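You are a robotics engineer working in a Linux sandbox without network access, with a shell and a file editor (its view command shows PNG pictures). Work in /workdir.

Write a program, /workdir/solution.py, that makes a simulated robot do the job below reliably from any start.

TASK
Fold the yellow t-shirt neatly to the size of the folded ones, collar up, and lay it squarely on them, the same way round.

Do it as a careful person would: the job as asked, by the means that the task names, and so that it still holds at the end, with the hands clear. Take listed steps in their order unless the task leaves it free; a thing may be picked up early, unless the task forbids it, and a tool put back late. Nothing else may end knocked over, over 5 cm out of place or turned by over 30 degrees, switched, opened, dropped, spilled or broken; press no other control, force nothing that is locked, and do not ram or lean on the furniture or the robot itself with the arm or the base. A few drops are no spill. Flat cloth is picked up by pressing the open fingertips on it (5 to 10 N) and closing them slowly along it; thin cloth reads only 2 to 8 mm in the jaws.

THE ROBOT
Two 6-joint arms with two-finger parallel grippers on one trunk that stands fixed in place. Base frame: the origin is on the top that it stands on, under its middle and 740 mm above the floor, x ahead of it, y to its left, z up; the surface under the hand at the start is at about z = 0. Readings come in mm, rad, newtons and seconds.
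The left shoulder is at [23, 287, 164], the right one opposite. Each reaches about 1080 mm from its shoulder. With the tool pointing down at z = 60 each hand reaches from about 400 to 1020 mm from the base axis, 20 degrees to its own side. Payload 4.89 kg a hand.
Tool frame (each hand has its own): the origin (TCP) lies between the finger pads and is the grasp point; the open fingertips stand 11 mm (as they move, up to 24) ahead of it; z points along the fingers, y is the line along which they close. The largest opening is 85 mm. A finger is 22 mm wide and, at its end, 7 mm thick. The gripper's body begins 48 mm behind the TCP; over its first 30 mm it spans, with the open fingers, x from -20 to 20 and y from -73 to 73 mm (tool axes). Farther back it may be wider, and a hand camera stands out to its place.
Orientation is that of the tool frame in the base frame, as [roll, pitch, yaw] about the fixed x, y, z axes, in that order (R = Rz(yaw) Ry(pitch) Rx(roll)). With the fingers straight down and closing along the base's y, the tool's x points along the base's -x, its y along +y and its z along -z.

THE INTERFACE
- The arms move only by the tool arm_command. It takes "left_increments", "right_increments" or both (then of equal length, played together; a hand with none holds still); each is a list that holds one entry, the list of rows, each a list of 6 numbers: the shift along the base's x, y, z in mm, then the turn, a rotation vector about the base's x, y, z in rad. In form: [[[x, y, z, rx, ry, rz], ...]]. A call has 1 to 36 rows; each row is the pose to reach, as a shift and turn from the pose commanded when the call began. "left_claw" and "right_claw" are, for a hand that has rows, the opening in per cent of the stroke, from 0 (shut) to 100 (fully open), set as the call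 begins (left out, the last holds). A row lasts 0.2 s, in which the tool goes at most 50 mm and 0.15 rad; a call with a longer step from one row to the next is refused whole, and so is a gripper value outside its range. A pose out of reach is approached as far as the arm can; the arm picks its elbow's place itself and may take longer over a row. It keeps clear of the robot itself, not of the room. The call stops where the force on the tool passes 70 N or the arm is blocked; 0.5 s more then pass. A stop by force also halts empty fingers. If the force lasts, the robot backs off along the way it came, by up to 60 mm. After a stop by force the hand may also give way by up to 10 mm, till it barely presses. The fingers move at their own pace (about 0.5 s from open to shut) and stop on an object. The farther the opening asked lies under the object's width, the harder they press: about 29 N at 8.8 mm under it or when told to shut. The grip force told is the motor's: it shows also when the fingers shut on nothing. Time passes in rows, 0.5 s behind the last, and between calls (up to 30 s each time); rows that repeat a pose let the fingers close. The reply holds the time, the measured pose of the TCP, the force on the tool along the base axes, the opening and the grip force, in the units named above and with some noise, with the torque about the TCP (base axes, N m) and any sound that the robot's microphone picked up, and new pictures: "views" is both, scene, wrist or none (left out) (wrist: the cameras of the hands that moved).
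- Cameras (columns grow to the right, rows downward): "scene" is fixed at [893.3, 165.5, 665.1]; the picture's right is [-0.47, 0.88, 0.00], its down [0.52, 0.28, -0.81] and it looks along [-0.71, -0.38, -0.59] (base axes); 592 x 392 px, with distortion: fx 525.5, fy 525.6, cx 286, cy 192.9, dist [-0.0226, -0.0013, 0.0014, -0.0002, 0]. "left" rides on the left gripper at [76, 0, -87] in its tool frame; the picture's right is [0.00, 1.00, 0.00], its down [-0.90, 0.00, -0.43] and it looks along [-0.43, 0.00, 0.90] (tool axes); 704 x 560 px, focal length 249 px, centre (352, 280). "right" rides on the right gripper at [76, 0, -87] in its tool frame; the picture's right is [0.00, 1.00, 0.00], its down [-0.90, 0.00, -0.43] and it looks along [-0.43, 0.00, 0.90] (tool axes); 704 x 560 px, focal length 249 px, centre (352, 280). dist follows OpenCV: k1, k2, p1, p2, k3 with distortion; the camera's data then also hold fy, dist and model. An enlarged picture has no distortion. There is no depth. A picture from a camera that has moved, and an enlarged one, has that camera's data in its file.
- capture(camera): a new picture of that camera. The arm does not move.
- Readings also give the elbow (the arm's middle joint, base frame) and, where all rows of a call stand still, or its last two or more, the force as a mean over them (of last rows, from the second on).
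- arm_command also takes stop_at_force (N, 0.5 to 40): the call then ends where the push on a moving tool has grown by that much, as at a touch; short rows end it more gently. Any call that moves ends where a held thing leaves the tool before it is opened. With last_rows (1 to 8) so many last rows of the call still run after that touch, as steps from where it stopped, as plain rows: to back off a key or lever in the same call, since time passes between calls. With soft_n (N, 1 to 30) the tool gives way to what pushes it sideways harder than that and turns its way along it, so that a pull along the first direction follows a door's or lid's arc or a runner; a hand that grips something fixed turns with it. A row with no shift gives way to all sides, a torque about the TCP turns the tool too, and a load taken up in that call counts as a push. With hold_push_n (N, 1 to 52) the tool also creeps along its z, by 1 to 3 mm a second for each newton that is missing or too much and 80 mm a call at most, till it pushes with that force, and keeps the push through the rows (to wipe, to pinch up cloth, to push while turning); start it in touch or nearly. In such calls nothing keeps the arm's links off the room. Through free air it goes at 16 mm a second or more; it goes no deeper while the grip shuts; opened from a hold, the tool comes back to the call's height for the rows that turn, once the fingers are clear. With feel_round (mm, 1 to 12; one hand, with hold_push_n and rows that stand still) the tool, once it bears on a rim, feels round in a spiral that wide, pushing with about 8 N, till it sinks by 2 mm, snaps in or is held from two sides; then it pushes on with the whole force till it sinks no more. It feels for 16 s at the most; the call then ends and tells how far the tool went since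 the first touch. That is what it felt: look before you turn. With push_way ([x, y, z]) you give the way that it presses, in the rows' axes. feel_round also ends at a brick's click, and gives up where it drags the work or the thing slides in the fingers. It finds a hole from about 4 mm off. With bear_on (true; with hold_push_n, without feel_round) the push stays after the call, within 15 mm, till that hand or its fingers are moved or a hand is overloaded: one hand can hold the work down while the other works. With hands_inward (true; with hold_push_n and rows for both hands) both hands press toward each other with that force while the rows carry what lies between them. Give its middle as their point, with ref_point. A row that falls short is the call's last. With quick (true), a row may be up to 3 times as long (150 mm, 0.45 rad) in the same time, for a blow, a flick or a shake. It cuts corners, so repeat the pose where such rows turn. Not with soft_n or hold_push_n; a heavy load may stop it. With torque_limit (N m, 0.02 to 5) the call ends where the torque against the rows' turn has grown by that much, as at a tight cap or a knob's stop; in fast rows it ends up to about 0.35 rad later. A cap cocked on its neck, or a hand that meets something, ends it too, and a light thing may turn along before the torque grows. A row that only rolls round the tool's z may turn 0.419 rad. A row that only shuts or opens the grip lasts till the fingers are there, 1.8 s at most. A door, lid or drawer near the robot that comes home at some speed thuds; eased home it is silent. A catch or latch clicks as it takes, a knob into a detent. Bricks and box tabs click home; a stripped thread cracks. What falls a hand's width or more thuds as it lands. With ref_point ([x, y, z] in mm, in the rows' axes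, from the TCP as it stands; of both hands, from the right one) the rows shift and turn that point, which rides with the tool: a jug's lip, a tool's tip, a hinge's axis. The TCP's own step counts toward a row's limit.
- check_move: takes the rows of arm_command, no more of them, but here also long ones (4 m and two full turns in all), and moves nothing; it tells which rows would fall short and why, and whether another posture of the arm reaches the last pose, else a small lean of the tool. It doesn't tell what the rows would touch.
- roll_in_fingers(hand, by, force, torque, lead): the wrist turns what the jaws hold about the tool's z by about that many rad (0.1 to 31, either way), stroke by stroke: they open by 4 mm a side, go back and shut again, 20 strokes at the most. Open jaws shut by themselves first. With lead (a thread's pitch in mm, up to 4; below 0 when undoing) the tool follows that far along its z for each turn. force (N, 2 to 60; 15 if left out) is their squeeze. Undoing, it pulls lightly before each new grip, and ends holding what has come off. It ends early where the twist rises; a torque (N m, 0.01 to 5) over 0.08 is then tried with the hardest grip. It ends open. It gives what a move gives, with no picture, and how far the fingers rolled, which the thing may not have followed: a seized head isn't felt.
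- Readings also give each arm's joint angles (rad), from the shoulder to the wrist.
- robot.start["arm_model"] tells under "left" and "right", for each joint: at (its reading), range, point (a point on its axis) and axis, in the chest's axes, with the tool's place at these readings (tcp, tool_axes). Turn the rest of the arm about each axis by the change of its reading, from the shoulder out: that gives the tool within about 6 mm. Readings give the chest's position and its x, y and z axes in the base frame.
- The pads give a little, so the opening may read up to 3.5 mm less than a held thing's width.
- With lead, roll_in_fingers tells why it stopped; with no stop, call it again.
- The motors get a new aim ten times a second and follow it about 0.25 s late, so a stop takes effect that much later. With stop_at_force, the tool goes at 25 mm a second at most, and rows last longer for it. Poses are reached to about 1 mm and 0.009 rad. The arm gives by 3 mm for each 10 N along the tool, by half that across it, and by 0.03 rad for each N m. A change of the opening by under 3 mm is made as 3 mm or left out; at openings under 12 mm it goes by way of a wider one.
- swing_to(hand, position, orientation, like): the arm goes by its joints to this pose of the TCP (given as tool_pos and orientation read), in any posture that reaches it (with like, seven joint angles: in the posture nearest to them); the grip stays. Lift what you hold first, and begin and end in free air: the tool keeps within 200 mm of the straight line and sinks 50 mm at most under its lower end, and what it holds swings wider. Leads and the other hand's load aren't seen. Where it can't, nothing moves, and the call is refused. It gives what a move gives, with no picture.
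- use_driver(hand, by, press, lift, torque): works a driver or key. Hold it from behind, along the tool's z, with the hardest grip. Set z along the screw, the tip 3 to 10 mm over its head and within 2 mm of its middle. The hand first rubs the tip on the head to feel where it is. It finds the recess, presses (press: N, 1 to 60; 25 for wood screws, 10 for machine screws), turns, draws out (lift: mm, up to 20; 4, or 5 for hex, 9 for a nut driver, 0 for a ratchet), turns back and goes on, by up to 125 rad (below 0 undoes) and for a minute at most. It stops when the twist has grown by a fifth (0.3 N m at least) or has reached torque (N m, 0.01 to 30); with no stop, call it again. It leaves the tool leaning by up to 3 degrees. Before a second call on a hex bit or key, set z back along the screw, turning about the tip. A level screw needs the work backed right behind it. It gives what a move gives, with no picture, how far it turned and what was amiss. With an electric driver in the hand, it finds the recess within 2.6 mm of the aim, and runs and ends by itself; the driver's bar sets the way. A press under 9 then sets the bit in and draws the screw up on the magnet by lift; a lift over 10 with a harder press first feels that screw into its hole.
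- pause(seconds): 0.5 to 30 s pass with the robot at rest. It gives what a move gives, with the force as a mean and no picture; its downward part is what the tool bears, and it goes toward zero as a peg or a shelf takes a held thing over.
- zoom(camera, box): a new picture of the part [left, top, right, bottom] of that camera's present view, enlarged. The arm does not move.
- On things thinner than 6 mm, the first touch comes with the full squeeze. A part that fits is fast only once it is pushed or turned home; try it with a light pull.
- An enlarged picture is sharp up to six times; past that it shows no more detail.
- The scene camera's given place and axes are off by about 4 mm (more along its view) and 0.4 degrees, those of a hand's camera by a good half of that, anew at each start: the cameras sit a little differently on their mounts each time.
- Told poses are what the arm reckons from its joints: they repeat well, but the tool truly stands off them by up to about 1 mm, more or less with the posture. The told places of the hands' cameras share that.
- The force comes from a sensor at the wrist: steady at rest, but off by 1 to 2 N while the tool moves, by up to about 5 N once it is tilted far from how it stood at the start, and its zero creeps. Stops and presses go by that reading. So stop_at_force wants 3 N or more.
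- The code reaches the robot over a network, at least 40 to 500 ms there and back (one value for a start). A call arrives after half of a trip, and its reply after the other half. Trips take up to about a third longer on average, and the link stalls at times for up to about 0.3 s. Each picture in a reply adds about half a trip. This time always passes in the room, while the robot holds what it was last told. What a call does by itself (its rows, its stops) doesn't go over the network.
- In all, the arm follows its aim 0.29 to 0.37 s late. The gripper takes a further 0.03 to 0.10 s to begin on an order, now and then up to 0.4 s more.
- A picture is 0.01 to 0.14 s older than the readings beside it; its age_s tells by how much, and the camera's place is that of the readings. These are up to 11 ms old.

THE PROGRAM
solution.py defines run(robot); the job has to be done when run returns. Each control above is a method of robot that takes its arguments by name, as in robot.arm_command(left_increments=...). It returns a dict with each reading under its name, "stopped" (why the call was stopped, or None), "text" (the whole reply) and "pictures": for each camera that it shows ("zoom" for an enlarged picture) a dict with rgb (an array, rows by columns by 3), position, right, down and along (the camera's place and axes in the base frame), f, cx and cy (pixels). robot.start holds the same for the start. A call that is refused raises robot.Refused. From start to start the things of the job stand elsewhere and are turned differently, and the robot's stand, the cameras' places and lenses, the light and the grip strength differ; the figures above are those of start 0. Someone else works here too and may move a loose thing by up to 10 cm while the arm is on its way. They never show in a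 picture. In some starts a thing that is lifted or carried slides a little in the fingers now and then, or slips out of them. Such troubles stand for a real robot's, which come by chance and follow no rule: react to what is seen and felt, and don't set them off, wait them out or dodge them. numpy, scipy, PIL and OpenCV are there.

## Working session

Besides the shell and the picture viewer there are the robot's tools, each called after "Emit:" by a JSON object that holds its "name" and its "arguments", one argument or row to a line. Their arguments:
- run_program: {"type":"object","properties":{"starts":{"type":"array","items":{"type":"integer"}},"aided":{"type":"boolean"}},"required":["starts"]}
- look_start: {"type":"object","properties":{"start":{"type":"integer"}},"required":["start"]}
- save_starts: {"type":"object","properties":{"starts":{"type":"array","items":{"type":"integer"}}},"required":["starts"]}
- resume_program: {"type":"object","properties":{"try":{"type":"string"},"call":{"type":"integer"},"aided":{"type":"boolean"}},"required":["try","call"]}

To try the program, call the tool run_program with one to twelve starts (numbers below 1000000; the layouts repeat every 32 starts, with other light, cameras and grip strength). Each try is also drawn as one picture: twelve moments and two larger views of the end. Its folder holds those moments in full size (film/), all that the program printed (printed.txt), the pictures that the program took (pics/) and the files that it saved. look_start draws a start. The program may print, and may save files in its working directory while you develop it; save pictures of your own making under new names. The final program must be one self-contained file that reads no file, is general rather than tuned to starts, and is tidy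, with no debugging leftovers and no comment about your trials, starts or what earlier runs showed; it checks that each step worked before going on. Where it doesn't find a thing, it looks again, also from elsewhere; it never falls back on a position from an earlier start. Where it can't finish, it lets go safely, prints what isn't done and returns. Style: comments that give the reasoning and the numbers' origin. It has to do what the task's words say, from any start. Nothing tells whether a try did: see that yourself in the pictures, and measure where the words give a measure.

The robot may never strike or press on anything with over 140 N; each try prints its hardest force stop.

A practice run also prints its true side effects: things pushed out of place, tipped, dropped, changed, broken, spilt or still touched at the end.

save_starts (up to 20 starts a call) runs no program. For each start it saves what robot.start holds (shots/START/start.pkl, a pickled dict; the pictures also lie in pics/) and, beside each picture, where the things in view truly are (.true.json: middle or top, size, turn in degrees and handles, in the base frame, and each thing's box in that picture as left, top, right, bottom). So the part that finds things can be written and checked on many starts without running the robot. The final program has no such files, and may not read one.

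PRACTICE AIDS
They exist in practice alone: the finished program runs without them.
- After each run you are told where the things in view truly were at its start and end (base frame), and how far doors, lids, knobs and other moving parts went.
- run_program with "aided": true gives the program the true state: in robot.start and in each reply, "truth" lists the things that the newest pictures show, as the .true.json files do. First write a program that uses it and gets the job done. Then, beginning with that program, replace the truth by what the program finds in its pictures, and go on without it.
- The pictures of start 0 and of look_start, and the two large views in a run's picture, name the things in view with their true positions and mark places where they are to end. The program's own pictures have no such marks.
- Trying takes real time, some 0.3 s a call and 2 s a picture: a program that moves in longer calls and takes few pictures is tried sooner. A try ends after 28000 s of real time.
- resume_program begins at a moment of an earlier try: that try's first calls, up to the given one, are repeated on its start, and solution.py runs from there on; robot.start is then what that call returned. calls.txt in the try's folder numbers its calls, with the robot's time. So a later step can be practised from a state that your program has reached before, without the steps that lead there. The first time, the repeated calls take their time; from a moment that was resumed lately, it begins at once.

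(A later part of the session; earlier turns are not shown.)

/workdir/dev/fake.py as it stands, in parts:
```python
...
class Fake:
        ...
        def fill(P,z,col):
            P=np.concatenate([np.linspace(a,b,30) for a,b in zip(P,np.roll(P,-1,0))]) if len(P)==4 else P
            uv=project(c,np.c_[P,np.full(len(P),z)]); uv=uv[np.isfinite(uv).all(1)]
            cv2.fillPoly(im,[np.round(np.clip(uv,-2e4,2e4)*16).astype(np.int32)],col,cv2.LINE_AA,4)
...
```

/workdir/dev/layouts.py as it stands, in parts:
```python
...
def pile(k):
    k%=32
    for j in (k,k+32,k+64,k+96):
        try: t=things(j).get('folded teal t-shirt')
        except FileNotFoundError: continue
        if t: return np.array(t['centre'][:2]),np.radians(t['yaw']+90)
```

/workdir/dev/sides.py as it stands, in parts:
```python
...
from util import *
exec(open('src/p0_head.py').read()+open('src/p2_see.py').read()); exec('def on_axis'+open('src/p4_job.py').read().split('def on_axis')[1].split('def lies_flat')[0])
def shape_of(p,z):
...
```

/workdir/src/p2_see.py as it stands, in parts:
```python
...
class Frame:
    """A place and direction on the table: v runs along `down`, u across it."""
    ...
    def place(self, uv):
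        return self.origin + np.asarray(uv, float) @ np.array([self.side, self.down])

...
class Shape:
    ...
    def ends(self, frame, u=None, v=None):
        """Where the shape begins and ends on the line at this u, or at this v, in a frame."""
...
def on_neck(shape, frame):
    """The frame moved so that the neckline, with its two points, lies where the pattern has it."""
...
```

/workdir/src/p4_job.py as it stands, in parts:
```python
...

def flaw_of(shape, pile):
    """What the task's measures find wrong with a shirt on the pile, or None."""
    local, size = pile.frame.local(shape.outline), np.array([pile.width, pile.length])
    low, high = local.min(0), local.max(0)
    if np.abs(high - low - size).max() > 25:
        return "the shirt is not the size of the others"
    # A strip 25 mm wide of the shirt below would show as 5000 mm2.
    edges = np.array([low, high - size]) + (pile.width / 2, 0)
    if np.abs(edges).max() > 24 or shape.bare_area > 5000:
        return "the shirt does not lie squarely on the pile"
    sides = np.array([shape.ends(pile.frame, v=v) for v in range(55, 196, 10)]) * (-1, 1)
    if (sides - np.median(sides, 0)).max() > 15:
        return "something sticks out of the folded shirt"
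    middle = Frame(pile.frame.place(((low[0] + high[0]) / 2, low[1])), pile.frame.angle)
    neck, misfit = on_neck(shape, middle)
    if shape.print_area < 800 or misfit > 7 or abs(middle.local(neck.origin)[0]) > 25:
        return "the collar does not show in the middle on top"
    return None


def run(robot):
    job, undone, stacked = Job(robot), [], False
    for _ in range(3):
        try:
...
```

```bash
cd /workdir; cat dev/build.py dev/dev2.py dev/tune.py dev/fake.py dev/chk.py dev/all.sh
```

```text
import sys,glob,pickle,os,numpy as np
parts=sorted(glob.glob('src/p*.py'))
dev='final' not in sys.argv
if dev: parts+=['dev/dev2.py','dev/tune.py']
src=''.join(open(p).read() for p in parts)
if dev:
    tp={int(os.path.basename(d)):np.round(pickle.load(open(d+'/start.pkl','rb'))['pictures']['scene']['position'],1).tolist() for d in glob.glob('shots/*')}
    src+=f'\nSCENES={tp}\n'
open('solution.py','w').write(src); compile(src,'solution.py','exec'); print('built',len(src.splitlines()),'lines')
# ---- development only
import time,json,sys
LOG=open('log.txt','a')
def log(*a):
    print(*a,file=LOG,flush=True)
def note(tag,**k):
    f=lambda v: np.round(v).astype(int).tolist() if isinstance(v,np.ndarray) else round(float(v),1) if isinstance(v,(float,np.floating)) else v
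    log('@',tag,' '.join(f'{a}={f(b)}' for a,b in k.items()),f'cpu={time.process_time()-CPU0:.0f}')
CPU0=time.process_time()
class Spy:
    def __init__(s,robot):
        s._r=robot; s.start=robot.start; s.Refused=robot.Refused; s.n=0; s.t0=time.time()
    def __getattr__(s,name):
        f=getattr(s._r,name)
        def call(**a):
            t=time.time(); r=f(**a); s.n+=1
            hs=[h for h in HANDS if h+'_increments' in a]
            n=len(a[hs[0]+'_increments'][0]) if hs else 0
            ex={k.replace('left_',''):(round(v) if isinstance(v,float) else v) for k,v in a.items() if 'increments' not in k and k not in('box','right_claw')}
            log(f"  #{s.n} {name[:4]} {n}r {ex} real {time.time()-t:.0f}/{time.time()-s.t0:.0f} t {r.get('time_s')}",*[f"| {h[0]} {np.round(r[h+'_tool_pos']).astype(int).tolist()} F{np.round(r[h+'_force']).astype(int).tolist()} o{r[h+'_opening']}" for h in hs],(r.get('stopped') or '')[:130])
            if r.get('pictures') and r.get('truth'): log('   TRUTH',s.n,json.dumps([t for t in r['truth'] if 'blue' not in t['name']]))
            return r
        return call
_bp=Planner.best_plan
def _best_plan(self,options,together=()):
    p=_bp(self,options,together)
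    if {sys._getframe(i).f_code.co_name for i in (1,2)}&{'carry_from','trial','fold_cost','<module>','ev'}: pass
    elif p: note('plan',gap=p.gap,cost=p.cost,yaw=np.degrees([[w[p.given[3]].yaw,w[-1].yaw] for w in p.ways.values()]),end=np.array([w[-1].tip for w in p.ways.values()]),lean=np.degrees([w[-1].lean for w in p.ways.values()]))
    else: note('noplan')
    return p
Planner.best_plan=_best_plan
_mv=Hands.move
def _move(self,ways,*a,**k):
    try: return _mv(self,ways,*a,**k)
    except Trouble:
        f=lambda p:(np.round(p.tip).astype(int).tolist(),round(np.degrees(p.yaw)),None if p.lean is None or isinstance(p.lean,str) else np.degrees(p.lean).round().astype(int).tolist())
        log('@ noroom',round(self.plan(ways).gap),{h:f(self.pose(h)) for h in HANDS},'->',{h:[f(p) for p in w[-2:]] for h,w in ways.items()}); raise
Hands.move=_move
def measures(shape,pile):
    local=pile.frame.local(shape.outline); low,high=local.min(0),local.max(0); m=dict(off=np.r_[low-(-pile.width/2,0),high-(pile.width/2,pile.length)],size=high-low)
    try:
        sides=np.array([shape.ends(pile.frame,v=v) for v in range(55,196,10)])*(-1,1)
        middle=Frame(pile.frame.place(((low[0]+high[0])/2,low[1])),pile.frame.angle); neck,misfit=on_neck(shape,middle)
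        m.update(u=sides[[0,6,13]],stick=(sides-np.median(sides,0)).max(),neck=middle.local(neck.origin)[0],misfit=misfit)
    except Trouble: pass
    return dict(m,print=shape.print_area,bare=shape.bare_area,flaw=flaw_of(shape,pile),pile=pile.centre,angle=np.degrees(pile.frame.angle))
_run=run
def run(robot):
    import traceback
    p=robot.start['pictures'].get('scene')
    k=None
    if p is not None:
        k=min(SCENES,key=lambda k:np.linalg.norm(np.subtract(SCENES[k],p['position'])))
        if np.linalg.norm(np.subtract(SCENES[k],p['position']))>1: k=None
    log('variant',k,VARS.get(k))
    if k in VARS: inject(**VARS[k])
    try: _run(Spy(robot))
    except Exception as e:
        log(traceback.format_exc()); print('EXC',repr(e)[:100])
class Enough(BaseException): pass
def inject(slip=None,after=0,hand=0,stop=True,redo=False,budget=4300,scramble=None):
    """slip: name of the Job method in whose carrying move a hand opens"""
    st=dict(done=False); t0=time.time()
    mv=Hands.move
    def move(self,ways,*a,**k):
        names=[]; f=sys._getframe(1)
        while f: names.append(f.f_code.co_name); f=f.f_back
        if slip and not st['done'] and slip in names and 'pinch' not in names and all(map(self.holds,ways)) and len(next(iter(ways.values())))>2:
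            st['done']=True; n=len(next(iter(ways.values()))); cut=max(1,int(n*after))
            mv(self,{h:w[:cut] for h,w in ways.items()},*a,**k)
            self.stay(list(ways) if hand==2 else [list(ways)[hand]],opening=30); log('@ injected'); return 'the held thing left the tool'
        return mv(self,ways,*a,**k)
    Hands.move=move
    if redo:
        def inspect(self):
            shape=self.find_shirt(PILE_TOP+14); note("result",**measures(shape,self.room.pile)); st['done']=True; log('@ injected'); return shape,'injected'
        Job.inspect=inspect; pp=Job.package_plan; Job.package_plan=lambda s,a,b,c,on_pile=False: None if on_pile else pp(s,a,b,c)
    sp=Job.spread
    def spread(self):
        if scramble is not None and not st['done']:
            st['done']=True; sh=self.find_shirt(); self.lay_by_one(sh,[sh.centre+300*direction(a) for a in scramble+np.arange(6)]); log('@ injected')
        r=sp(self)
        if st['done'] and stop: log('@ recovered'); raise Trouble2('recovered')
        return r
    Job.spread=spread
    fs=Job.find_shirt
    def find(self,*a):
        r=fs(self,*a)
        if time.time()-t0>budget: raise Trouble2('time')
        return r
    Job.find_shirt=find
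class Trouble2(Exception): pass
VARS={}
# kinematic stand-in with a cartoon cloth: checks reach, call forms and program flow
import sys,os,time; sys.path.insert(0,'/workdir/dev')
import numpy as np,cv2
from scipy.spatial.transform import Rotation as R
import layouts as LY
from util import project,load
EXTRA={12:(np.array([229,-243.]),np.radians(-10)),4:(np.array([283,356.]),np.radians(162))}
def rot(a): return np.array([[np.cos(a),-np.sin(a)],[np.sin(a),np.cos(a)]])
HEAP=np.load('/workdir/tmp/heap.npy')
OP1=np.array([[-215,-12],[215,-12],[225,60],[150,130],[95,215],[140,235],[125,335],[20,310],[-60,268],[-75,272],[-85,252],[-105,228],[-128,212],[-150,208],[-152,192],[-205,120],[-228,30]],float)
class Fake:
    class Refused(Exception): pass
    def __init__(s,k,g):
        s.k=k; s.g=g; s.start=LY.start(k); s.r=dict(s.start); s.r['pictures']={}; s.room=LY.room(k); s.mingap=99
        t=LY.things(k)['yellow t-shirt']; C=np.array(t['corners'])[:,:2]; oc=np.array(t['own_corners'])[:,:2]
        i,j=max(((i,j) for i in range(4) for j in range(4)),key=lambda ij:np.linalg.norm(C[ij[0]]-C[ij[1]]))
        A,B=sorted([C[i],C[j]],key=lambda p:np.linalg.norm(oc[2:]-p,axis=1).min()); s.A=A; s.B=B; s.ab=None
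        g['relief']=lambda pics,mask: 40.-30*(np.linalg.norm(g['GRID'][mask]-B,axis=1)<70)
        s.poly=g['Frame'](A,g['heading'](B-A)).place(HEAP); s.state='heap'; s.z=4; s.print=None
        pc,pa=LY.pile(k) or EXTRA[k%32]; s.T=g['Frame'](pc-109*g['direction'](pa+np.pi),pa+np.pi); s.held=None
    def tip(s,h):
        return np.array(s.r[h+'_tool_pos'])+24*R.from_euler('xyz',s.r[h+'_orientation']).as_matrix()[:,2]
    def arm_command(s,**a):
        r=dict(s.r); g=s.g; F=g['Frame']; hs=[h for h in('left','right') if h+'_increments' in a]
        assert len({len(a[h+'_increments'][0]) for h in hs})==1
        for h in hs:
            rows=np.array(a[h+'_increments'][0]); assert 1<=len(rows)<=36
            assert np.linalg.norm(np.diff(np.r_[[[0]*6],rows][:,:3],axis=0),axis=1).max()<=50*(1+2*a.get('quick',0))
            Q=R.from_rotvec(np.r_[[[0]*3],rows[:,3:]]); assert (Q[1:]*Q[:-1].inv()).magnitude().max()<=.15*(1+2*a.get('quick',0))
            j=list(r[h+'_joint angles']); m=1 if h=='right' else -1; yaw=m*(j[0]-j[-1])
            for A in (Q*R.from_euler('xyz',r[h+'_orientation'])).as_matrix():
                pv=np.cross([0,0,-1],A[:,2]); y=R.from_rotvec(-g['unit'](pv)*np.arctan2(np.linalg.norm(pv),-A[2,2])).apply(A[:,1]); yaw+=g['wrap'](g['heading'](y)-np.pi/2-yaw)
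            j[-1]=j[0]-m*yaw; r[h+'_joint angles']=j
            r[h+'_tool_pos']=(r[h+'_tool_pos']+rows[-1,:3]).tolist(); r[h+'_orientation']=(Q[-1]*R.from_euler('xyz',r[h+'_orientation'])).as_euler('xyz').tolist()
            if h+'_claw' in a: r[h+'_opening']=max(a[h+'_claw']*.85,2.3)
        r['time_s']=round(r['time_s']+.2*len(rows)+.8,1); r['stopped']=None; s.r=r
        c=a.get(hs[0]+'_claw')
        if a.get('stop_at_force')==20 or a.get('hold_push_n')==15:
            d=rows[-1,:2]; d=(d@s.T.down); d-=40*min(np.sign(d),0); s.T=F(s.T.place((0,d)),s.T.angle)
            if s.state=='pile': s.poly=s.poly+d*s.T.down
        if c==0: s.held={h:s.tip(h)[:2] for h in hs}
        elif c and s.held: s.drop({h:s.tip(h)[:2] for h in s.held}); s.held=None
        return r
    def drop(s,now):
        g=s.g; F=g['Frame']; a=np.array(list(s.held.values())); b=np.array(list(now.values())); P=g['PATTERN']*(1,425/405)
        if 250>s.T.local(b.mean(0))[1]>-20 and abs(s.T.local(b.mean(0))[0])<30 and s.state in('folding',):
            s.strip=s.poly; s.poly=s.T.place([[-92,10],[92,10],[92,220],[-92,220]]); s.z=56; s.state='pile'; return
        if s.state=='pile':
            if s.T.local(b.mean(0))[1]>-20 and abs(s.T.local(b.mean(0))[0])<30: return
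            s.poly=s.strip; s.z=8; s.state='folding'; return
        if s.state=='heap':
            s.ab=max(np.linalg.norm(a-P_,axis=1).min() for P_ in (s.A,s.B))<45
            i=np.linalg.norm(a-s.A,axis=1).argmin(); d=g['heading'](b[1-i]-b[i])
            s.poly=b.mean(0)+OP1[:,:1]*g['direction'](d)+OP1[:,1:]*g['direction'](d-np.pi/2); s.state='op1'
            s.F=F(b.mean(0)-127*g['direction'](d)+244*g['direction'](d-np.pi/2),d+np.radians(42))
            Q=s.F.place(P); n=g['direction'](d-np.pi/2); t=(Q-b.mean(0))@n; s.poly=Q-np.minimum(t+12,0)[:,None]*n
            Q=s.F.place(g['spaced'](P,4)[0]); t=(Q-b.mean(0))@n; s.poly=Q-np.minimum(t+12,0)[:,None]*n
        elif s.state=='op1' or abs(s.F.local(a.mean(0))[0])<30 and s.state=='flat':
            i=s.F.local(a)[:,0].argmax(); ang=g['heading'](b[i]-b[1-i])-np.pi/2
            s.F=F(b.mean(0)-54*g['direction'](ang),ang); s.poly=s.F.place(np.clip(g['spaced'](P,4)[0],(-220,-9),(220,999))); s.state='flat'
        else:
            L=s.F.local(s.poly); p,q=s.F.local(a.mean(0)),s.F.local(b.mean(0)); m=(p+q)/2; s.state='folding'
            if abs(p[0]-q[0])>abs(p[1]-q[1]): L[:,0]=np.minimum(L[:,0],m[0]-7) if p[0]>q[0] else np.maximum(L[:,0],m[0]+7)
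            elif p[1]>q[1]: L[:,1]=np.minimum(L[:,1],m[1]-8)
            else: L[:,1]=np.maximum(L[:,1],m[1]+8)
            s.poly=s.F.place(L)
    def pic(s,h,box=None):
        ax=R.from_euler('xyz',s.r[h+'_orientation']).as_matrix()
        c=dict(position=s.r[h+'_tool_pos']+ax@[76,0,-87],right=ax@[0,1,0],down=ax@[-.9024,0,-.4309],along=ax@[-.4309,0,.9024],f=249.,cx=352.,cy=280.); W,H=704,560
        if box:
            z=704/(box[2]-box[0]); c.update(f=249*z,cx=(352-box[0])*z,cy=(280-box[1])*z); H=int((box[3]-box[1])*z)
        im=np.full((H,W,3),(90,85,80),np.uint8)
        def fill(P,z,col):
            P=np.concatenate([np.linspace(a,b,30) for a,b in zip(P,np.roll(P,-1,0))]) if len(P)==4 else P
            uv=project(c,np.c_[P,np.full(len(P),z)]); uv=uv[np.isfinite(uv).all(1)]
            cv2.fillPoly(im,[np.round(np.clip(uv,-2e4,2e4)*16).astype(np.int32)],col,cv2.LINE_AA,4)
        t=np.clip(s.room['table'],(-150,-1200),(2000,1200))
        for e,col in((8,(40,30,20)),(0,(170,168,155))): fill(np.array([[t[0,0],t[0,1]-e],[t[1,0]+e,t[0,1]-e],[t[1,0]+e,t[1,1]+e],[t[0,0],t[1,1]+e]]),0,col)
        fill(s.T.place([[-89,22],[-51,0],[-30,12],[30,12],[51,0],[89,22],[89,216],[-89,216]]),32,(10,100,110)); fill(s.poly,s.z,(180,150,25))
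        c['rgb']=im; return c
    def pause(s,seconds): return s.r
    def zoom(s,camera,box): return dict(pictures={'zoom':s.pic(camera,box)})
    def capture(s,camera): return {} if camera=='scene' else dict(pictures={camera:s.pic(camera)})
if __name__=='__main__':
    src=open('/workdir/solution.py').read(); tune={}
    args=[a for a in sys.argv[1:] if '=' not in a]
    for a in sys.argv[1:]:
        if '=' in a: tune.update(eval('dict('+a+')'))
    for k in args:
        d=f'/workdir/tmp/f{k}'; os.makedirs(d,exist_ok=True); os.chdir(d)
        if os.path.exists('log.txt'): os.remove('log.txt')
        g={}; exec(compile(src,'solution.py','exec'),g); g.get('TUNE',{}).update(tune); t=time.time(); f=Fake(int(k),g); import io,contextlib
        with contextlib.redirect_stdout(io.StringIO()): g['run'](f)
        L=open('log.txt').read().splitlines() if os.path.exists('log.txt') else []
        print(k,'AB' if f.ab else '--',f'{time.time()-t:.0f}s sim {f.r["time_s"]:.0f}',[l.split('angle=')[1].split('.')[0] for l in L if l.startswith('@ spread')][1:],'cost',' '.join(l.split('cost=')[1].split()[0] if 'cost=' in l else 'X' for l in L if l.startswith(('@ lay','@ plan','@ noplan'))),[l[:60] for l in L[-9:] if l.startswith(('@ result','@ trouble'))] or L[-1:],flush=True)
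import sys,re,os; sys.path.insert(0,'/workdir/dev')
from util import *
g={}; os.chdir('/workdir/tmp'); exec(open('/workdir/solution.py').read(),g); os.chdir('/workdir')
for run in sys.argv[1:]:
  for d in sorted(glob.glob(f'runs/{run}_start*')):
    L=open(d+'/log.txt').read().splitlines(); ps=sorted(glob.glob(d+'/pics/*zoom.png')); l=[l for l in L if l.startswith('@ room')][0]
    pc=np.array(eval(l.split('pile=')[1].split(' angle')[0]),float); a=np.radians(float(l.split('angle=')[1].split()[0]))
    P=object.__new__(g['Pile']); P.centre=pc; P.width,P.length=189,227; P.frame=g['Frame'](pc-113.5*g['direction'](a),a)
    for i in [i for i,l in enumerate(L) if l.startswith('@ result')]:
        rgb,seen=g['top_view'](load(ps[sum(' zoom ' in l for l in L[:i])-1]),56); sh=g['Shape'](g['largest'](g['yellow'](rgb)&seen),rgb); m=g['measures'](sh,P)
        print(d[5:].replace('_start',':'),*[str(np.round(m[k]).astype(int)) for k in ('off','size','stick','neck')],round(m['misfit'],1),int(m['print']),int(m['bare']),m['flaw'])
cd /workdir; export OMP_NUM_THREADS=1 OPENBLAS_NUM_THREADS=1
(python3 dev/fake.py $(seq 0 2 31) "$@" > tmp/all0.txt 2>&1 & python3 dev/fake.py $(seq 1 2 31) "$@" > tmp/all1.txt 2>&1; wait); cat tmp/all0.txt tmp/all1.txt | sort -n | cut -c1-190
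```

```bash
cd /workdir; python3 dev/chk.py 023 024 026
```

```text
023:0 [-18 -32   8   2] [215 260] 29 -26 7.9 360 5052 the shirt is not the size of the others
023:1 [10  3 29  5] [208 230] 12 -22 1.0 800 172 the shirt does not lie squarely on the pile
023:11 [19  7  6 10] [176 231] 8 -2 1.5 748 2224 the collar does not show in the middle on top
023:12 [13 22  5 22] [181 227] 8 4 1.2 692 3304 the collar does not show in the middle on top
023:13 [ 4 27  1 19] [186 219] 3 12 1.7 748 3704 the shirt does not lie squarely on the pile
023:14 [ 6 14 -1 15] [182 228] 11 -6 2.7 768 2212 the collar does not show in the middle on top
023:21 [ 6 31 25 23] [208 219] 9 0 1.3 648 5080 the shirt does not lie squarely on the pile
023:22 [32 27 52 29] [209 228] 7 30 2.5 808 2024 the shirt does not lie squarely on the pile
023:23 [-11  -5   7 -18] [207 214] 12 -36 7.0 232 1580 the collar does not show in the middle on top
023:24 [ 4 32  3 24] [188 218] 12 8 1.1 840 4184 the shirt does not lie squarely on the pile
023:3 [20 10 25  7] [195 224] 12 10 1.2 752 3576 the shirt does not lie squarely on the pile
023:4 [41 -9 14 -5] [162 231] 3 -12 3.5 840 2412 the shirt is not the size of the others
024:15 [-6 -6 15  5] [210 237] 9 2 1.4 2352 0 None
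024:16 [  1 -10  10  13] [199 250] 6 20 3.5 3188 316 None
024:17 [ 10 -11  32   4] [211 242] 10 20 3.7 2980 1448 the shirt does not lie squarely on the pile
024:2 [ -5 -12   2   1] [195 239] 4 22 2.5 3388 160 None
024:20 [  4 -20   1   0] [186 246] 15 -26 6.4 1492 2440 something sticks out of the folded shirt
024:23 [  0 -15  -2   5] [187 247] 11 -6 7.8 2872 2388 the collar does not show in the middle on top
024:26 [-2 -8 15 10] [206 245] 4 20 3.2 3068 0 None
024:4 [ 9 -5  4  5] [184 237] 4 8 4.4 3036 176 None
024:6 [ 3 -3 25  7] [210 237] 8 4 2.2 2800 708 the shirt does not lie squarely on the pile
024:7 [  0 -10  10  10] [199 247] 4 26 3.5 3160 748 the collar does not show in the middle on top
024:8 [  6 -12   7   4] [190 242] 3 14 3.3 3172 368 None
024:9 [ 10 -14  33   9] [211 250] 10 16 4.1 1740 1820 the shirt does not lie squarely on the pile
026:1 [-10  -9  -4  -3] [195 233] 2 16 2.9 2988 32 None
026:1 [-11  -7   7  -1] [208 233] 6 10 2.0 2988 788 None
026:13 [-8 -7 21 -4] [219 230] 10 12 1.6 852 0 the shirt is not the size of the others
026:13 [-13  -5  22  -3] [225 229] 9 8 1.7 856 828 the shirt is not the size of the others
026:14 [-14  -1  12  -4] [215 225] 4 -2 1.8 840 92 the shirt is not the size of the others
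026:14 [-22  -6  25 -11] [235 222] 6 4 1.3 868 1620 the shirt is not the size of the others
026:17 [ 2 -2 18  5] [205 234] 15 -6 1.9 2920 0 None
026:17 [ 4 -3 16 -9] [201 221] 10 -2 2.5 568 976 the collar does not show in the middle on top
026:2 [-8 -4  7  0] [204 232] 4 20 1.8 3176 236 None
026:2 [-13  -7  14  -7] [216 228] 9 24 1.7 836 932 the shirt is not the size of the others
026:28 [-8 -7  1 -1] [198 233] 5 6 1.3 2996 0 None
026:28 [-5 -9  8 -9] [202 227] 3 2 1.2 828 0 None
026:5 [-12  -9   3   7] [203 243] 7 12 1.2 3156 0 None
026:5 [-10  -3  10   2] [209 232] 6 18 2.4 804 164 None
026:6 [ 3 -8 20 -1] [206 234] 9 14 1.3 2688 316 None
026:7 [-9 -9 -3  5] [195 240] 3 12 1.5 3296 0 None
026:7 [-12 -14   2  -4] [203 237] 7 10 1.2 872 0 None
026:9 [ -1 -11   9   6] [199 244] 10 6 1.6 3036 0 None
026:9 [-14  -5  12   5] [215 237] 11 8 1.5 3024 0 the shirt is not the size of the others
```

```bash
cd /workdir; python3 - <<'E'
p='src/p4_job.py'; s=open(p).read()
old=s[s.index('def flaw_of('):s.index('def run(robot)')]
new='''def flaw_of(shape, pile):
    """What the task's measures find wrong with a shirt on the pile, or None."""
    local, size = pile.frame.local(shape.outline), np.array([pile.width, pile.length])
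    # Blur and the raised rim make the silhouette 2 mm too large all round.
    low, high = local.min(0) + 2, local.max(0) - 2
    if np.abs(high - low - size).max() > 25:
        return "the shirt is not the size of the others"
    # A strip 25 mm wide of the shirt below would show as 5000 mm2.
    edges = np.array([low, high - size]) + (pile.width / 2, 0)
    if np.abs(edges).max() > 24 or shape.bare_area > 5000:
        return "the shirt does not lie squarely on the pile"
    sides = np.array([shape.ends(pile.frame, v=v) for v in range(55, 196, 10)]) * (-1, 1)
    if (sides - np.median(sides, 0)).max() > 16:
        return "something sticks out of the folded shirt"
    # With so little of the shoulders beside it, the neckline is found to about 12 mm only.
    middle = Frame(pile.frame.place(((low[0] + high[0]) / 2, low[1])), pile.frame.angle)
    neck, misfit = on_neck(shape, middle)
    if shape.print_area < 300 or misfit > 7 or abs(middle.local(neck.origin)[0]) > 35:
        return "the collar does not show in the middle on top"
    return None


'''
s=s.replace(old,new); open(p,'w').write(s)
p='dev/fake.py'; s=open(p).read()
s=s.replace("""fill(s.poly,s.z,(180,150,25))
""","""fill(s.poly,s.z,(180,150,25))
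        if s.state=='pile': fill(s.T.place([[-15,150],[15,150],[15,180],[-15,180]]),s.z,(200,30,30))
""").replace("s.poly=s.T.place([[-92,10],[92,10],[92,220],[-92,220]])","s.poly=s.T.place([[-92,22],[-62,9],[-51,0],[-38,7],[-20,13],[0,15],[20,13],[38,7],[51,0],[62,9],[92,22],[92,220],[-92,220]])")
s=s.replace("""[l[:60] for l in L[-9:] if l.startswith(('@ result','@ trouble'))] or L[-1:]""","""[l.split('flaw=')[-1][:30] if 'flaw=' in l else l[:60] for l in L if l.startswith(('@ result','@ trouble','@ slid'))] or L[-1:]""")
open(p,'w').write(s)
E
python3 dev/build.py; export OMP_NUM_THREADS=1; (python3 dev/fake.py 0 1 6 & python3 dev/fake.py 23; wait)
```

```text
built 1677 lines
0 AB 17s sim 167 ['222', '105'] cost 0.4 0.5 0.8 0.0 0.3 0.7 ['None pile=[279, 293] angle=32.']
1 AB 24s sim 164 ['222', '255'] cost 0.4 0.4 0.0 0.3 0.3 0.4 ['None pile=[337, 373] angle=14.']
6 AB 58s sim 160 ['27', '-0'] cost 0.6 0.4 0.0 0.0 0.2 1.1 ['None pile=[256, -247] angle=14']
23 AB 215s sim 200 ['222', '255'] cost 0.8 0.3 0.1 0.3 1.1 X 1.6 0.0 X 1.3 0.0 ['None pile=[320, 601] angle=331', '@ slid left=-4.3 cpu=215']
```

```bash
cd /workdir; ls shots | sort -n | tr '\n' ' '; sed -i "s/^VARS=.*/VARS={2:dict(redo=True,budget=3600),0:dict(slip='carry',after=0.7,hand=0,budget=3600),5:dict(slip='lay_by_shoulders',after=0.6,hand=1,stop=False,budget=3600),9:dict(scramble=1.0,stop=False,budget=3600)}/" dev/tune.py; python3 dev/build.py; export OMP_NUM_THREADS=1; (python3 dev/fake.py 2 0 & python3 dev/fake.py 5 9; wait); grep -h '^@ [itr]\|variant\|Trace\|Error' tmp/f{2,0,5,9}/log.txt | cut -c1-120
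```

```text
0 1 2 3 4 5 6 7 8 9 10 11 12 13 14 15 16 17 18 19 20 21 22 23 24 25 26 27 28 29 30 31 32 36 38 41 43 44 46 52 70 76 102 108 134 140 166 172 built 1677 lines
2 AB 23s sim 255 ['222', '75', '129', '290'] cost 0.4 0.1 0.9 0.0 0.5 0.9 0.4 0.4 0.1 ['None pile=[298, 342] angle=330', '@ trouble why=a shirt is nowhere to be seen cpu=20', '@ trouble why=a shirt is nowhere to be seen cpu=22']
0 AB 19s sim 179 ['222', '105'] cost 0.4 0.5 0.8 0.0 0.3 0.7 ['@ trouble why=a move went wrong: the held thing left the too', '@ trouble why=a shirt is nowhere to be seen cpu=16', '@ trouble why=a shirt is nowhere to be seen cpu=18']
5 AB 46s sim 193 ['207', '223', '270'] cost 0.9 0.3 0.1 0.0 0.6 0.7 0.7 ['None pile=[284, 553] angle=9.0']
9 -- 8s sim 28 [] cost 0.0 ['']
variant 2 {'redo': True, 'budget': 3600}
@ room table=[[-220, -900], [558, 624]] pile=[298, 342] angle=330.0 size=[189, 226] cpu=1
@ tips tips=[[336, -26], [428, 64], [406, 184], [328, 222], [252, 226]] high=[40, 10, 39, 40, 40] pair=(1, 4) cpu=9
@ result off=[2, 6, -2, -1] size=[186, 220] u=[[92, 92], [92, 92], [92, 92]] stick=0.5 neck=0.0 misfit=0.7 print=1012.0 
@ injected
@ tips tips=[[242, -230], [346, -258], [372, -250], [430, -52], [274, -10]] high=[40, 40, 40, 40, 40] pair=(2, 4) cpu=17
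@ trouble why=a shirt is nowhere to be seen cpu=20
@ trouble why=a shirt is nowhere to be seen cpu=22
variant 0 {'slip': 'carry', 'after': 0.7, 'hand': 0, 'budget': 3600}
@ room table=[[-220, -900], [558, 524]] pile=[279, 293] angle=32.0 size=[189, 226] cpu=1
@ tips tips=[[390, -196], [470, -98], [432, 22], [352, 50], [274, 42]] high=[40, 10, 39, 40, 40] pair=(1, 4) cpu=8
@ injected
@ trouble why=a move went wrong: the held thing left the tool cpu=14
@ trouble why=a shirt is nowhere to be seen cpu=16
@ trouble why=a shirt is nowhere to be seen cpu=18
variant 5 {'slip': 'lay_by_shoulders', 'after': 0.6, 'hand': 1, 'stop': False, 'budget': 3600}
@ room table=[[-220, -900], [510, 774]] pile=[284, 553] angle=9.0 size=[189, 226] cpu=2
@ tips tips=[[322, 116], [366, 234], [294, 334], [208, 336], [138, 306]] high=[40, 10, 39, 40, 40] pair=(1, 4) cpu=12
@ injected
@ result off=[2, 5, -2, 0] size=[185, 221] u=[[93, 91], [93, 92], [92, 91]] stick=0.5 neck=-0.0 misfit=0.7 print=1016.0 
variant 9 {'scramble': 1.0, 'stop': False, 'budget': 3600}
@ room table=[[-220, -900], [558, 524]] pile=[276, 277] angle=25.0 size=[189, 227] cpu=1
Traceback (most recent call last):
IndexError: index 1 is out of bounds for axis 0 with size 1
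```

```bash
cd /workdir; tail -8 tmp/f9/log.txt | cut -c1-150
```

```text
  File "/workdir/dev/fake.py", line 42, in arm_command
    elif c and s.held: s.drop({h:s.tip(h)[:2] for h in s.held}); s.held=None
                       ~~~~~~^^^^^^^^^^^^^^^^^^^^^^^^^^^^^^^^^^
  File "/workdir/dev/fake.py", line 53, in drop
    i=np.linalg.norm(a-s.A,axis=1).argmin(); d=g['heading'](b[1-i]-b[i])
                                                            ~^^^^^
IndexError: index 1 is out of bounds for axis 0 with size 1
```

Emit:
{"name": "run_program", "arguments": {
  "starts": [20,23,6,3,10,16,19,27,2,0,5,9],
  "aided": true
}}

```text
start 20: the program ran to its end; ended at 1314 s after 352 calls; force stops 0; side effects: none; picture: runs/027_start20/film.png
truly, at the start (base frame, mm): yellow t-shirt middle [195.0, 136.0, 26.0], its own corners (two of the hem, then the upper outer ends) [[176.0, 136.0, 1.0], [230.0, 95.0, 1.0], [263.0, 70.0, 5.0], [106.0, 179.0, 1.0]], the middle of its top edge [239.0, 29.0, 1.0], 24% lying open; folded teal t-shirt middle [244.0, 601.0, 31.0], turned 94.0 degrees; folded blue t-shirt middle [232.0, 595.0, 10.0], turned 91.0 degrees
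truly, at the end (base frame, mm): yellow t-shirt middle [249.0, 88.0, 5.0], its own corners (two of the hem, then the upper outer ends) [[465.0, -87.0, 2.0], [170.0, -168.0, 7.0], [66.0, 125.0, 1.0], [356.0, 213.0, 6.0]], the middle of its top edge [199.0, 273.0, 2.0], 91% lying open
Not done: the shirt does not come to lie flat

start 23: the program ran to its end; ended at 317 s after 96 calls; force stops 0; side effects: none; picture: runs/027_start23/film.png
truly, at the start (base frame, mm): yellow t-shirt middle [283.0, 368.0, 26.0], its own corners (two of the hem, then the upper outer ends) [[266.0, 377.0, 1.0], [293.0, 315.0, 1.0], [309.0, 277.0, 5.0], [227.0, 450.0, 1.0]], the middle of its top edge [268.0, 254.0, 1.0], 24% lying open; folded teal t-shirt middle [238.0, 646.0, 31.0], turned 61.0 degrees; folded blue t-shirt middle [230.0, 643.0, 10.0], turned 59.0 degrees
truly, at the end (base frame, mm): yellow t-shirt middle [244.0, 654.0, 56.0], its own corners (two of the hem, then the upper outer ends) [[160.0, 652.0, 49.0], [174.0, 737.0, 54.0], [193.0, 672.0, 52.0], [229.0, 668.0, 56.0]], the middle of its top edge [143.0, 713.0, 39.0], 27% lying open

start 6: the program ran to its end; ended at 226 s after 77 calls; force stops 0; side effects: none; picture: runs/027_start6/film.png
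truly, at the start (base frame, mm): yellow t-shirt middle [217.0, 48.0, 26.0], its own corners (two of the hem, then the upper outer ends) [[232.0, 36.0, 1.0], [219.0, 102.0, 1.0], [211.0, 143.0, 5.0], [255.0, -43.0, 1.0]], the middle of its top edge [256.0, 157.0, 1.0], 24% lying open; folded teal t-shirt middle [256.0, -247.0, 31.0], turned -121.0 degrees; folded blue t-shirt middle [264.0, -244.0, 10.0], turned -123.0 degrees
truly, at the end (base frame, mm): yellow t-shirt middle [233.0, -242.0, 56.0], its own corners (two of the hem, then the upper outer ends) [[323.0, -252.0, 48.0], [265.0, -355.0, 48.0], [218.0, -315.0, 53.0], [280.0, -209.0, 58.0]], the middle of its top edge [329.0, -313.0, 43.0], 28% lying open

start 3: the program ran to its end; ended at 268 s after 78 calls; force stops 0; side effects: none; picture: runs/027_start3/film.png
truly, at the start (base frame, mm): yellow t-shirt middle [270.0, 99.0, 26.0], its own corners (two of the hem, then the upper outer ends) [[254.0, 111.0, 1.0], [271.0, 46.0, 1.0], [282.0, 5.0, 5.0], [227.0, 189.0, 1.0]], the middle of its top edge [238.0, -11.0, 1.0], 24% lying open; folded teal t-shirt middle [274.0, 549.0, 31.0], turned 87.0 degrees; folded blue t-shirt middle [264.0, 549.0, 10.0], turned 85.0 degrees
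truly, at the end (base frame, mm): yellow t-shirt middle [291.0, 549.0, 55.0], its own corners (two of the hem, then the upper outer ends) [[236.0, 478.0, 48.0], [193.0, 653.0, 46.0], [250.0, 528.0, 54.0], [245.0, 567.0, 61.0]], the middle of its top edge [172.0, 536.0, 43.0], 30% lying open

start 10: the program ran to its end; ended at 193 s after 77 calls; force stops 0; side effects: none; picture: runs/027_start10/film.png
truly, at the start (base frame, mm): yellow t-shirt middle [306.0, 118.0, 26.0], its own corners (two of the hem, then the upper outer ends) [[290.0, 128.0, 1.0], [312.0, 65.0, 1.0], [327.0, 25.0, 5.0], [255.0, 203.0, 1.0]], the middle of its top edge [284.0, 5.0, 1.0], 24% lying open; folded teal t-shirt middle [323.0, 428.0, 31.0], turned 61.0 degrees; folded blue t-shirt middle [315.0, 425.0, 10.0], turned 58.0 degrees
truly, at the end (base frame, mm): yellow t-shirt middle [328.0, 415.0, 56.0], its own corners (two of the hem, then the upper outer ends) [[244.0, 414.0, 58.0], [270.0, 533.0, 54.0], [312.0, 475.0, 53.0], [307.0, 376.0, 50.0]], the middle of its top edge [220.0, 459.0, 43.0], 28% lying open

start 16: the program ran to its end; ended at 298 s after 100 calls; force stops 0; side effects: none; picture: runs/027_start16/film.png
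truly, at the start (base frame, mm): yellow t-shirt middle [277.0, 262.0, 26.0], its own corners (two of the hem, then the upper outer ends) [[263.0, 275.0, 1.0], [272.0, 208.0, 1.0], [278.0, 167.0, 5.0], [245.0, 355.0, 1.0]], the middle of its top edge [232.0, 156.0, 1.0], 24% lying open; folded teal t-shirt middle [313.0, 523.0, 31.0], turned 61.0 degrees; folded blue t-shirt middle [304.0, 520.0, 10.0], turned 58.0 degrees
truly, at the end (base frame, mm): yellow t-shirt middle [323.0, 517.0, 56.0], its own corners (two of the hem, then the upper outer ends) [[280.0, 507.0, 47.0], [309.0, 588.0, 51.0], [290.0, 558.0, 43.0], [275.0, 553.0, 55.0]], the middle of its top edge [207.0, 585.0, 32.0], 31% lying open

start 19: the program ran to its end; ended at 187 s after 77 calls; force stops 0; side effects: none; picture: runs/027_start19/film.png
truly, at the start (base frame, mm): yellow t-shirt middle [310.0, -84.0, 26.0], its own corners (two of the hem, then the upper outer ends) [[293.0, -74.0, 1.0], [317.0, -137.0, 1.0], [332.0, -176.0, 5.0], [258.0, 0.0, 1.0]], the middle of its top edge [289.0, -197.0, 1.0], 24% lying open; folded teal t-shirt middle [371.0, 338.0, 31.0], turned 80.0 degrees; folded blue t-shirt middle [361.0, 340.0, 10.0], turned 77.0 degrees
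truly, at the end (base frame, mm): yellow t-shirt middle [386.0, 345.0, 55.0], its own corners (two of the hem, then the upper outer ends) [[288.0, 311.0, 47.0], [291.0, 402.0, 47.0], [390.0, 429.0, 58.0], [379.0, 352.0, 59.0]], the middle of its top edge [271.0, 355.0, 43.0], 27% lying open

start 27: the program ran to its end; ended at 256 s after 77 calls; force stops 0; side effects: none; picture: runs/027_start27/film.png
truly, at the start (base frame, mm): yellow t-shirt middle [263.0, 100.0, 26.0], its own corners (two of the hem, then the upper outer ends) [[245.0, 105.0, 1.0], [285.0, 51.0, 1.0], [310.0, 18.0, 5.0], [190.0, 167.0, 1.0]], the middle of its top edge [275.0, -14.0, 1.0], 24% lying open; folded teal t-shirt middle [284.0, 334.0, 31.0], turned 74.0 degrees; folded blue t-shirt middle [274.0, 334.0, 10.0], turned 72.0 degrees
truly, at the end (base frame, mm): yellow t-shirt middle [304.0, 328.0, 55.0], its own corners (two of the hem, then the upper outer ends) [[217.0, 294.0, 48.0], [238.0, 425.0, 43.0], [271.0, 385.0, 50.0], [293.0, 374.0, 58.0]], the middle of its top edge [186.0, 346.0, 43.0], 29% lying open

start 2: the program ran to its end; ended at 372 s after 132 calls; force stops 0; side effects: none; picture: runs/027_start2/film.png
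truly, at the start (base frame, mm): yellow t-shirt middle [324.0, 113.0, 26.0], its own corners (two of the hem, then the upper outer ends) [[308.0, 123.0, 1.0], [331.0, 60.0, 1.0], [345.0, 20.0, 5.0], [273.0, 198.0, 1.0]], the middle of its top edge [303.0, 0.0, 1.0], 24% lying open; folded teal t-shirt middle [298.0, 342.0, 31.0], turned 60.0 degrees; folded blue t-shirt middle [290.0, 339.0, 10.0], turned 57.0 degrees
truly, at the end (base frame, mm): yellow t-shirt middle [338.0, -85.0, 6.0], its own corners (two of the hem, then the upper outer ends) [[263.0, 174.0, 8.0], [553.0, 76.0, 11.0], [450.0, -238.0, 7.0], [168.0, -106.0, 1.0]], the middle of its top edge [271.0, -255.0, 2.0], 87% lying open; folded teal t-shirt middle [299.0, 340.0, 31.0], turned 60.0 degrees; folded blue t-shirt middle [290.0, 337.0, 10.0], turned 58.0 degrees
EXC Trouble2('recovered')

start 0: the program ran to its end; ended at 326 s after 110 calls; force stops 0; side effects: none; picture: runs/027_start0/film.png
truly, at the start (base frame, mm): yellow t-shirt middle [361.0, -59.0, 26.0], its own corners (two of the hem, then the upper outer ends) [[344.0, -52.0, 1.0], [374.0, -111.0, 1.0], [393.0, -149.0, 5.0], [300.0, 18.0, 1.0]], the middle of its top edge [353.0, -174.0, 1.0], 24% lying open; folded teal t-shirt middle [279.0, 293.0, 31.0], turned 122.0 degrees; folded blue t-shirt middle [274.0, 288.0, 10.0], turned 120.0 degrees
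truly, at the end (base frame, mm): yellow t-shirt middle [350.0, -49.0, 5.0], its own corners (two of the hem, then the upper outer ends) [[526.0, -234.0, 2.0], [253.0, -301.0, 2.0], [175.0, -17.0, 1.0], [551.0, 122.0, 6.0]], the middle of its top edge [297.0, 137.0, 2.0], 92% lying open; folded teal t-shirt middle [279.0, 293.0, 31.0], turned 122.0 degrees; folded blue t-shirt middle [274.0, 288.0, 10.0], turned 120.0 degrees
EXC Trouble2('recovered')

start 5: the program ran to its end; ended at 442 s after 146 calls; force stops 0; side effects: none; picture: runs/027_start5/film.png
truly, at the start (base frame, mm): yellow t-shirt middle [253.0, 236.0, 26.0], its own corners (two of the hem, then the upper outer ends) [[234.0, 238.0, 1.0], [282.0, 191.0, 1.0], [312.0, 161.0, 5.0], [170.0, 290.0, 1.0]], the middle of its top edge [282.0, 125.0, 1.0], 24% lying open; folded teal t-shirt middle [285.0, 553.0, 31.0], turned 99.0 degrees; folded blue t-shirt middle [274.0, 542.0, 10.0], turned 96.0 degrees
truly, at the end (base frame, mm): yellow t-shirt middle [269.0, 19.0, 6.0], its own corners (two of the hem, then the upper outer ends) [[324.0, -199.0, 19.0], [166.0, -200.0, 2.0], [103.0, 116.0, 4.0], [258.0, 109.0, 18.0]], the middle of its top edge [299.0, 213.0, 2.0], 70% lying open
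EXC Trouble2('time')

start 9: the program ran to its end; ended at 262 s after 97 calls; force stops 0; side effects: none; picture: runs/027_start9/film.png
truly, at the start (base frame, mm): yellow t-shirt middle [309.0, -103.0, 26.0], its own corners (two of the hem, then the upper outer ends) [[291.0, -100.0, 1.0], [334.0, -151.0, 1.0], [361.0, -183.0, 5.0], [232.0, -42.0, 1.0]], the middle of its top edge [329.0, -217.0, 1.0], 24% lying open
truly, at the end (base frame, mm): yellow t-shirt middle [284.0, 283.0, 56.0], its own corners (two of the hem, then the upper outer ends) [[235.0, 195.0, 57.0], [168.0, 315.0, 49.0], [209.0, 306.0, 55.0], [254.0, 294.0, 57.0]], the middle of its top edge [182.0, 234.0, 43.0], 27% lying open
```

```bash
cd /workdir; for k in 20 23 6 3 10 16 19 27 2 0 5 9; do echo "== $k"; grep '^@ \(result\|trouble\|slid\|inj\|noroom\|recov\)' runs/027_start$k/log.txt | cut -c1-230; done; grep '^@ \(spread\|lay\|goals\)' runs/027_start20/log.txt | cut -c1-160
```

```text
== 20
@ result off=[-13, -6, 25, -3] size=[230, 233] u=[[107, 119], [101, 111], [84, 98]] stick=10.5 neck=10.0 misfit=1.5 print=2724.0 bare=0.0 flaw=the shirt is not the size of the others pile=[247, 599] angle=2.3 cpu=173
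@ trouble why=the shirt does not come to lie flat cpu=332
@ trouble why=the shirt does not come to lie flat cpu=472
== 23
@ result off=[7, -1, 5, 4] size=[189, 236] u=[[79, 100], [88, 97], [86, 90]] stick=4.1 neck=8.0 misfit=1.0 print=3112.0 bare=224.0 flaw=None pile=[320, 603] angle=330.9 cpu=282
@ slid left=-10.3 cpu=282
== 6
@ result off=[6, 4, 12, 6] size=[195, 232] u=[[80, 105], [86, 101], [83, 86]] stick=7.2 neck=10.0 misfit=1.1 print=2488.0 bare=536.0 flaw=None pile=[256, -247] angle=149.3 cpu=127
== 3
@ result off=[-11, 1, 11, 14] size=[213, 245] u=[[89, 105], [101, 99], [89, 93]] stick=6.4 neck=-18.0 misfit=0.9 print=3064.0 bare=24.0 flaw=None pile=[274, 549] angle=358.2 cpu=338
== 10
@ result off=[-10, -3, -12, 2] size=[186, 235] u=[[100, 79], [100, 80], [91, 80]] stick=4.3 neck=-12.0 misfit=1.7 print=864.0 bare=188.0 flaw=None pile=[321, 427] angle=331.6 cpu=24
== 16
@ result off=[0, -23, -4, 7] size=[187, 261] u=[[93, 86], [88, 92], [88, 85]] stick=4.6 neck=12.0 misfit=5.9 print=3160.0 bare=0.0 flaw=the shirt is not the size of the others pile=[313, 523] angle=330.8 cpu=49
@ result off=[-8, -11, 3, 6] size=[201, 248] u=[[103, 95], [91, 95], [84, 93]] stick=12.2 neck=16.0 misfit=4.4 print=3348.0 bare=0.0 flaw=None pile=[313, 523] angle=330.8 cpu=51
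== 19
@ result off=[7, -1, -1, 0] size=[183, 230] u=[[86, 94], [85, 87], [84, 82]] stick=7.4 neck=-4.0 misfit=1.2 print=860.0 bare=0.0 flaw=None pile=[372, 344] angle=352.9 cpu=21
== 27
@ result off=[-7, 6, 2, 12] size=[199, 236] u=[[94, 96], [100, 94], [90, 93]] stick=6.0 neck=-8.0 misfit=2.6 print=852.0 bare=20.0 flaw=None pile=[283, 334] angle=344.1 cpu=71
== 2
@ result off=[-7, -14, 10, 9] size=[207, 252] u=[[86, 89], [102, 105], [97, 92]] stick=4.7 neck=14.0 misfit=1.2 print=3296.0 bare=0.0 flaw=None pile=[300, 336] angle=330.5 cpu=19
@ injected
@ recovered
== 0
@ injected
@ trouble why=a move went wrong: the held thing left the tool cpu=22
@ recovered
== 5
@ injected
== 9
@ injected
@ result off=[-2, 0, 7, -3] size=[198, 226] u=[[94, 100], [94, 91], [85, 79]] stick=11.3 neck=-2.0 misfit=1.0 print=2800.0 bare=0.0 flaw=None pile=[277, 276] angle=24.8 cpu=25
@ goals slide=0 n=28 best=[[21, 90, 237, -19], [21, 270, 237, 19], [26, 255, 224, 20]] cpu=13
@ spread score=209.7 area=34476.0 misfit=10.9 print=0.0 at=[211, 23] angle=67.8 cpu=14
@ lay cost=0.8 fold=None angle=90.0 at=[247, -263] cpu=18
@ spread score=497.1 area=119688.0 misfit=0.8 print=0.0 at=[392, -37] angle=224.7 cpu=19
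@ lay cost=0.3 fold=1.5 angle=270.0 at=[237, 226] cpu=146
@ spread score=371.0 area=129752.0 misfit=0.8 print=0.0 at=[234, 229] angle=269.3 cpu=147
@ spread score=228.6 area=48768.0 misfit=3.2 print=0.0 at=[335, 95] angle=189.2 cpu=197
@ lay cost=0.7 fold=None angle=90.0 at=[247, -238] cpu=200
@ spread score=256.8 area=84676.0 misfit=8.6 print=0.0 at=[282, -55] angle=219.7 cpu=201
@ lay cost=0.8 fold=None angle=90.0 at=[247, -263] cpu=209
@ spread score=456.4 area=85236.0 misfit=1.8 print=0.0 at=[428, -137] angle=217.3 cpu=210
@ lay cost=0.3 fold=1.5 angle=285.0 at=[194, 270] cpu=211
@ spread score=407.4 area=129804.0 misfit=1.1 print=0.0 at=[177, 269] angle=286.0 cpu=211
@ lay cost=0.6 fold=1.4 angle=270.0 at=[237, 251] cpu=224
@ spread score=307.7 area=131640.0 misfit=4.4 print=0.0 at=[231, 256] angle=267.8 cpu=225
@ lay cost=0.4 fold=None angle=450.0 at=[237, -174] cpu=243
@ spread score=393.6 area=136456.0 misfit=1.4 print=0.0 at=[235, 259] angle=271.1 cpu=244
@ lay cost=0.6 fold=1.4 angle=255.0 at=[278, 220] cpu=252
@ spread score=324.0 area=137268.0 misfit=1.3 print=0.0 at=[275, 227] angle=255.6 cpu=252
@ lay cost=0.6 fold=1.5 angle=285.0 at=[194, 295] cpu=265
@ spread score=364.6 area=136596.0 misfit=1.3 print=0.0 at=[197, 299] angle=281.9 cpu=266
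@ lay cost=0.4 fold=1.5 angle=270.0 at=[237, 276] cpu=272
@ spread score=325.8 area=136388.0 misfit=1.1 print=0.0 at=[231, 281] angle=270.4 cpu=273
@ lay cost=0.7 fold=1.4 angle=255.0 at=[278, 245] cpu=283
@ spread score=325.3 area=138104.0 misfit=1.3 print=0.0 at=[270, 253] angle=259.9 cpu=284
@ lay cost=0.6 fold=1.5 angle=270.0 at=[237, 301] cpu=294
@ spread score=310.6 area=137772.0 misfit=1.2 print=0.0 at=[238, 304] angle=267.3 cpu=294
@ lay cost=0.7 fold=1.5 angle=285.0 at=[194, 320] cpu=305
@ spread score=326.1 area=136792.0 misfit=1.1 print=0.0 at=[189, 327] angle=282.8 cpu=306
@ lay cost=0.9 fold=1.9 angle=255.0 at=[278, 220] cpu=332
@ spread score=325.9 area=136408.0 misfit=1.2 print=0.0 at=[279, 223] angle=255.9 cpu=333
@ lay cost=0.6 fold=2.0 angle=270.0 at=[237, 226] cpu=344
@ spread score=323.7 area=134976.0 misfit=1.2 print=0.0 at=[231, 227] angle=268.8 cpu=345
@ lay cost=0.4 fold=2.0 angle=285.0 at=[194, 270] cpu=353
@ spread score=340.8 area=137788.0 misfit=0.9 print=0.0 at=[198, 279] angle=285.1 cpu=354
@ lay cost=0.4 fold=2.0 angle=285.0 at=[194, 295] cpu=362
@ spread score=356.3 area=137716.0 misfit=2.9 print=0.0 at=[190, 299] angle=284.7 cpu=363
@ lay cost=0.4 fold=None angle=450.0 at=[237, -174] cpu=377
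@ spread score=341.7 area=138684.0 misfit=2.1 print=0.0 at=[243, 265] angle=269.5 cpu=378
@ lay cost=0.8 fold=1.9 angle=255.0 at=[278, 245] cpu=387
@ spread score=350.6 area=136020.0 misfit=1.9 print=0.0 at=[273, 253] angle=262.8 cpu=387
@ lay cost=0.6 fold=1.9 angle=270.0 at=[237, 251] cpu=398
@ spread score=364.2 area=137176.0 misfit=1.4 print=0.0 at=[233, 259] angle=270.3 cpu=399
@ lay cost=0.7 fold=2.0 angle=270.0 at=[237, 276] cpu=408
@ spread score=388.8 area=135804.0 misfit=1.3 print=0.0 at=[231, 287] angle=270.7 cpu=409
@ lay cost=0.6 fold=2.0 angle=285.0 at=[194, 320] cpu=420
@ spread score=321.1 area=137548.0 misfit=1.3 print=0.0 at=[188, 324] angle=281.7 cpu=421
@ lay cost=0.7 fold=2.0 angle=270.0 at=[237, 301] cpu=429
@ spread score=323.6 area=134668.0 misfit=0.9 print=0.0 at=[230, 308] angle=273.3 cpu=430
@ lay cost=0.9 fold=2.4 angle=270.0 at=[237, 251] cpu=450
@ spread score=345.1 area=135056.0 misfit=0.9 print=0.0 at=[239, 254] angle=269.7 cpu=451
@ lay cost=0.4 fold=2.5 angle=270.0 at=[237, 226] cpu=462
@ spread score=340.9 area=131128.0 misfit=1.2 print=0.0 at=[230, 227] angle=271.7 cpu=464
@ lay cost=0.4 fold=2.5 angle=285.0 at=[194, 270] cpu=471
```

```bash
cd /workdir; cat dev/res.py; python3 dev/res.py 027 23,6,3,10,16,19,27,2,9
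```

```text
import sys,re; sys.path.insert(0,'dev')
from util import *
exec(open('src/p0_head.py').read()+open('src/p2_see.py').read())
ims=[];lab=[]
keys=sys.argv[1:]
if len(keys)==2 and ':' not in keys[0]: keys=[keys[0]+':'+k for k in keys[1].split(',')]
for key in keys:
    run,k=key.split(':')[:2]; d=f'runs/{run}_start{k}'; l=[l for l in open(d+'/log.txt') if l.startswith('@ room')]
    pc=np.array(eval(l[0].split('pile=')[1].split(' angle')[0]),float); a=np.radians(float(l[0].split('angle=')[1].split()[0])); F=Frame(pc,a)
    L=open(d+'/log.txt').read().splitlines(); r=[i for i,l in enumerate(L) if l.startswith('@ result')]
    n=sum(' zoom ' in l for l in L[:r[int(key.split(':')[2]) if key.count(':')>1 else 0]]) if r else 0
    rgb,seen=top_view(load(sorted(glob.glob(d+'/pics/*zoom.png'))[n-1]),56); m=largest(yellow(rgb)&seen); sh=Shape(m,rgb)
    L=F.local(sh.outline)
    U,V=np.meshgrid(np.arange(-165,165,1.4),np.arange(-160,170,1.4)); P=F.place(np.stack([U,V],-1))
    im=np.stack([sample(rgb[...,c],P) for c in range(3)],-1); im=np.clip(im*220/np.percentile(im,97),0,255).astype(np.uint8)
    cv2.rectangle(im,(round((165-94)/1.4),round((160-114)/1.4)),(round((165+94)/1.4),round((160+114)/1.4)),(255,0,255),1); ims.append(im); lab.append(key)
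sheet(ims,6,'tmp/a.png',labels=lab)
```

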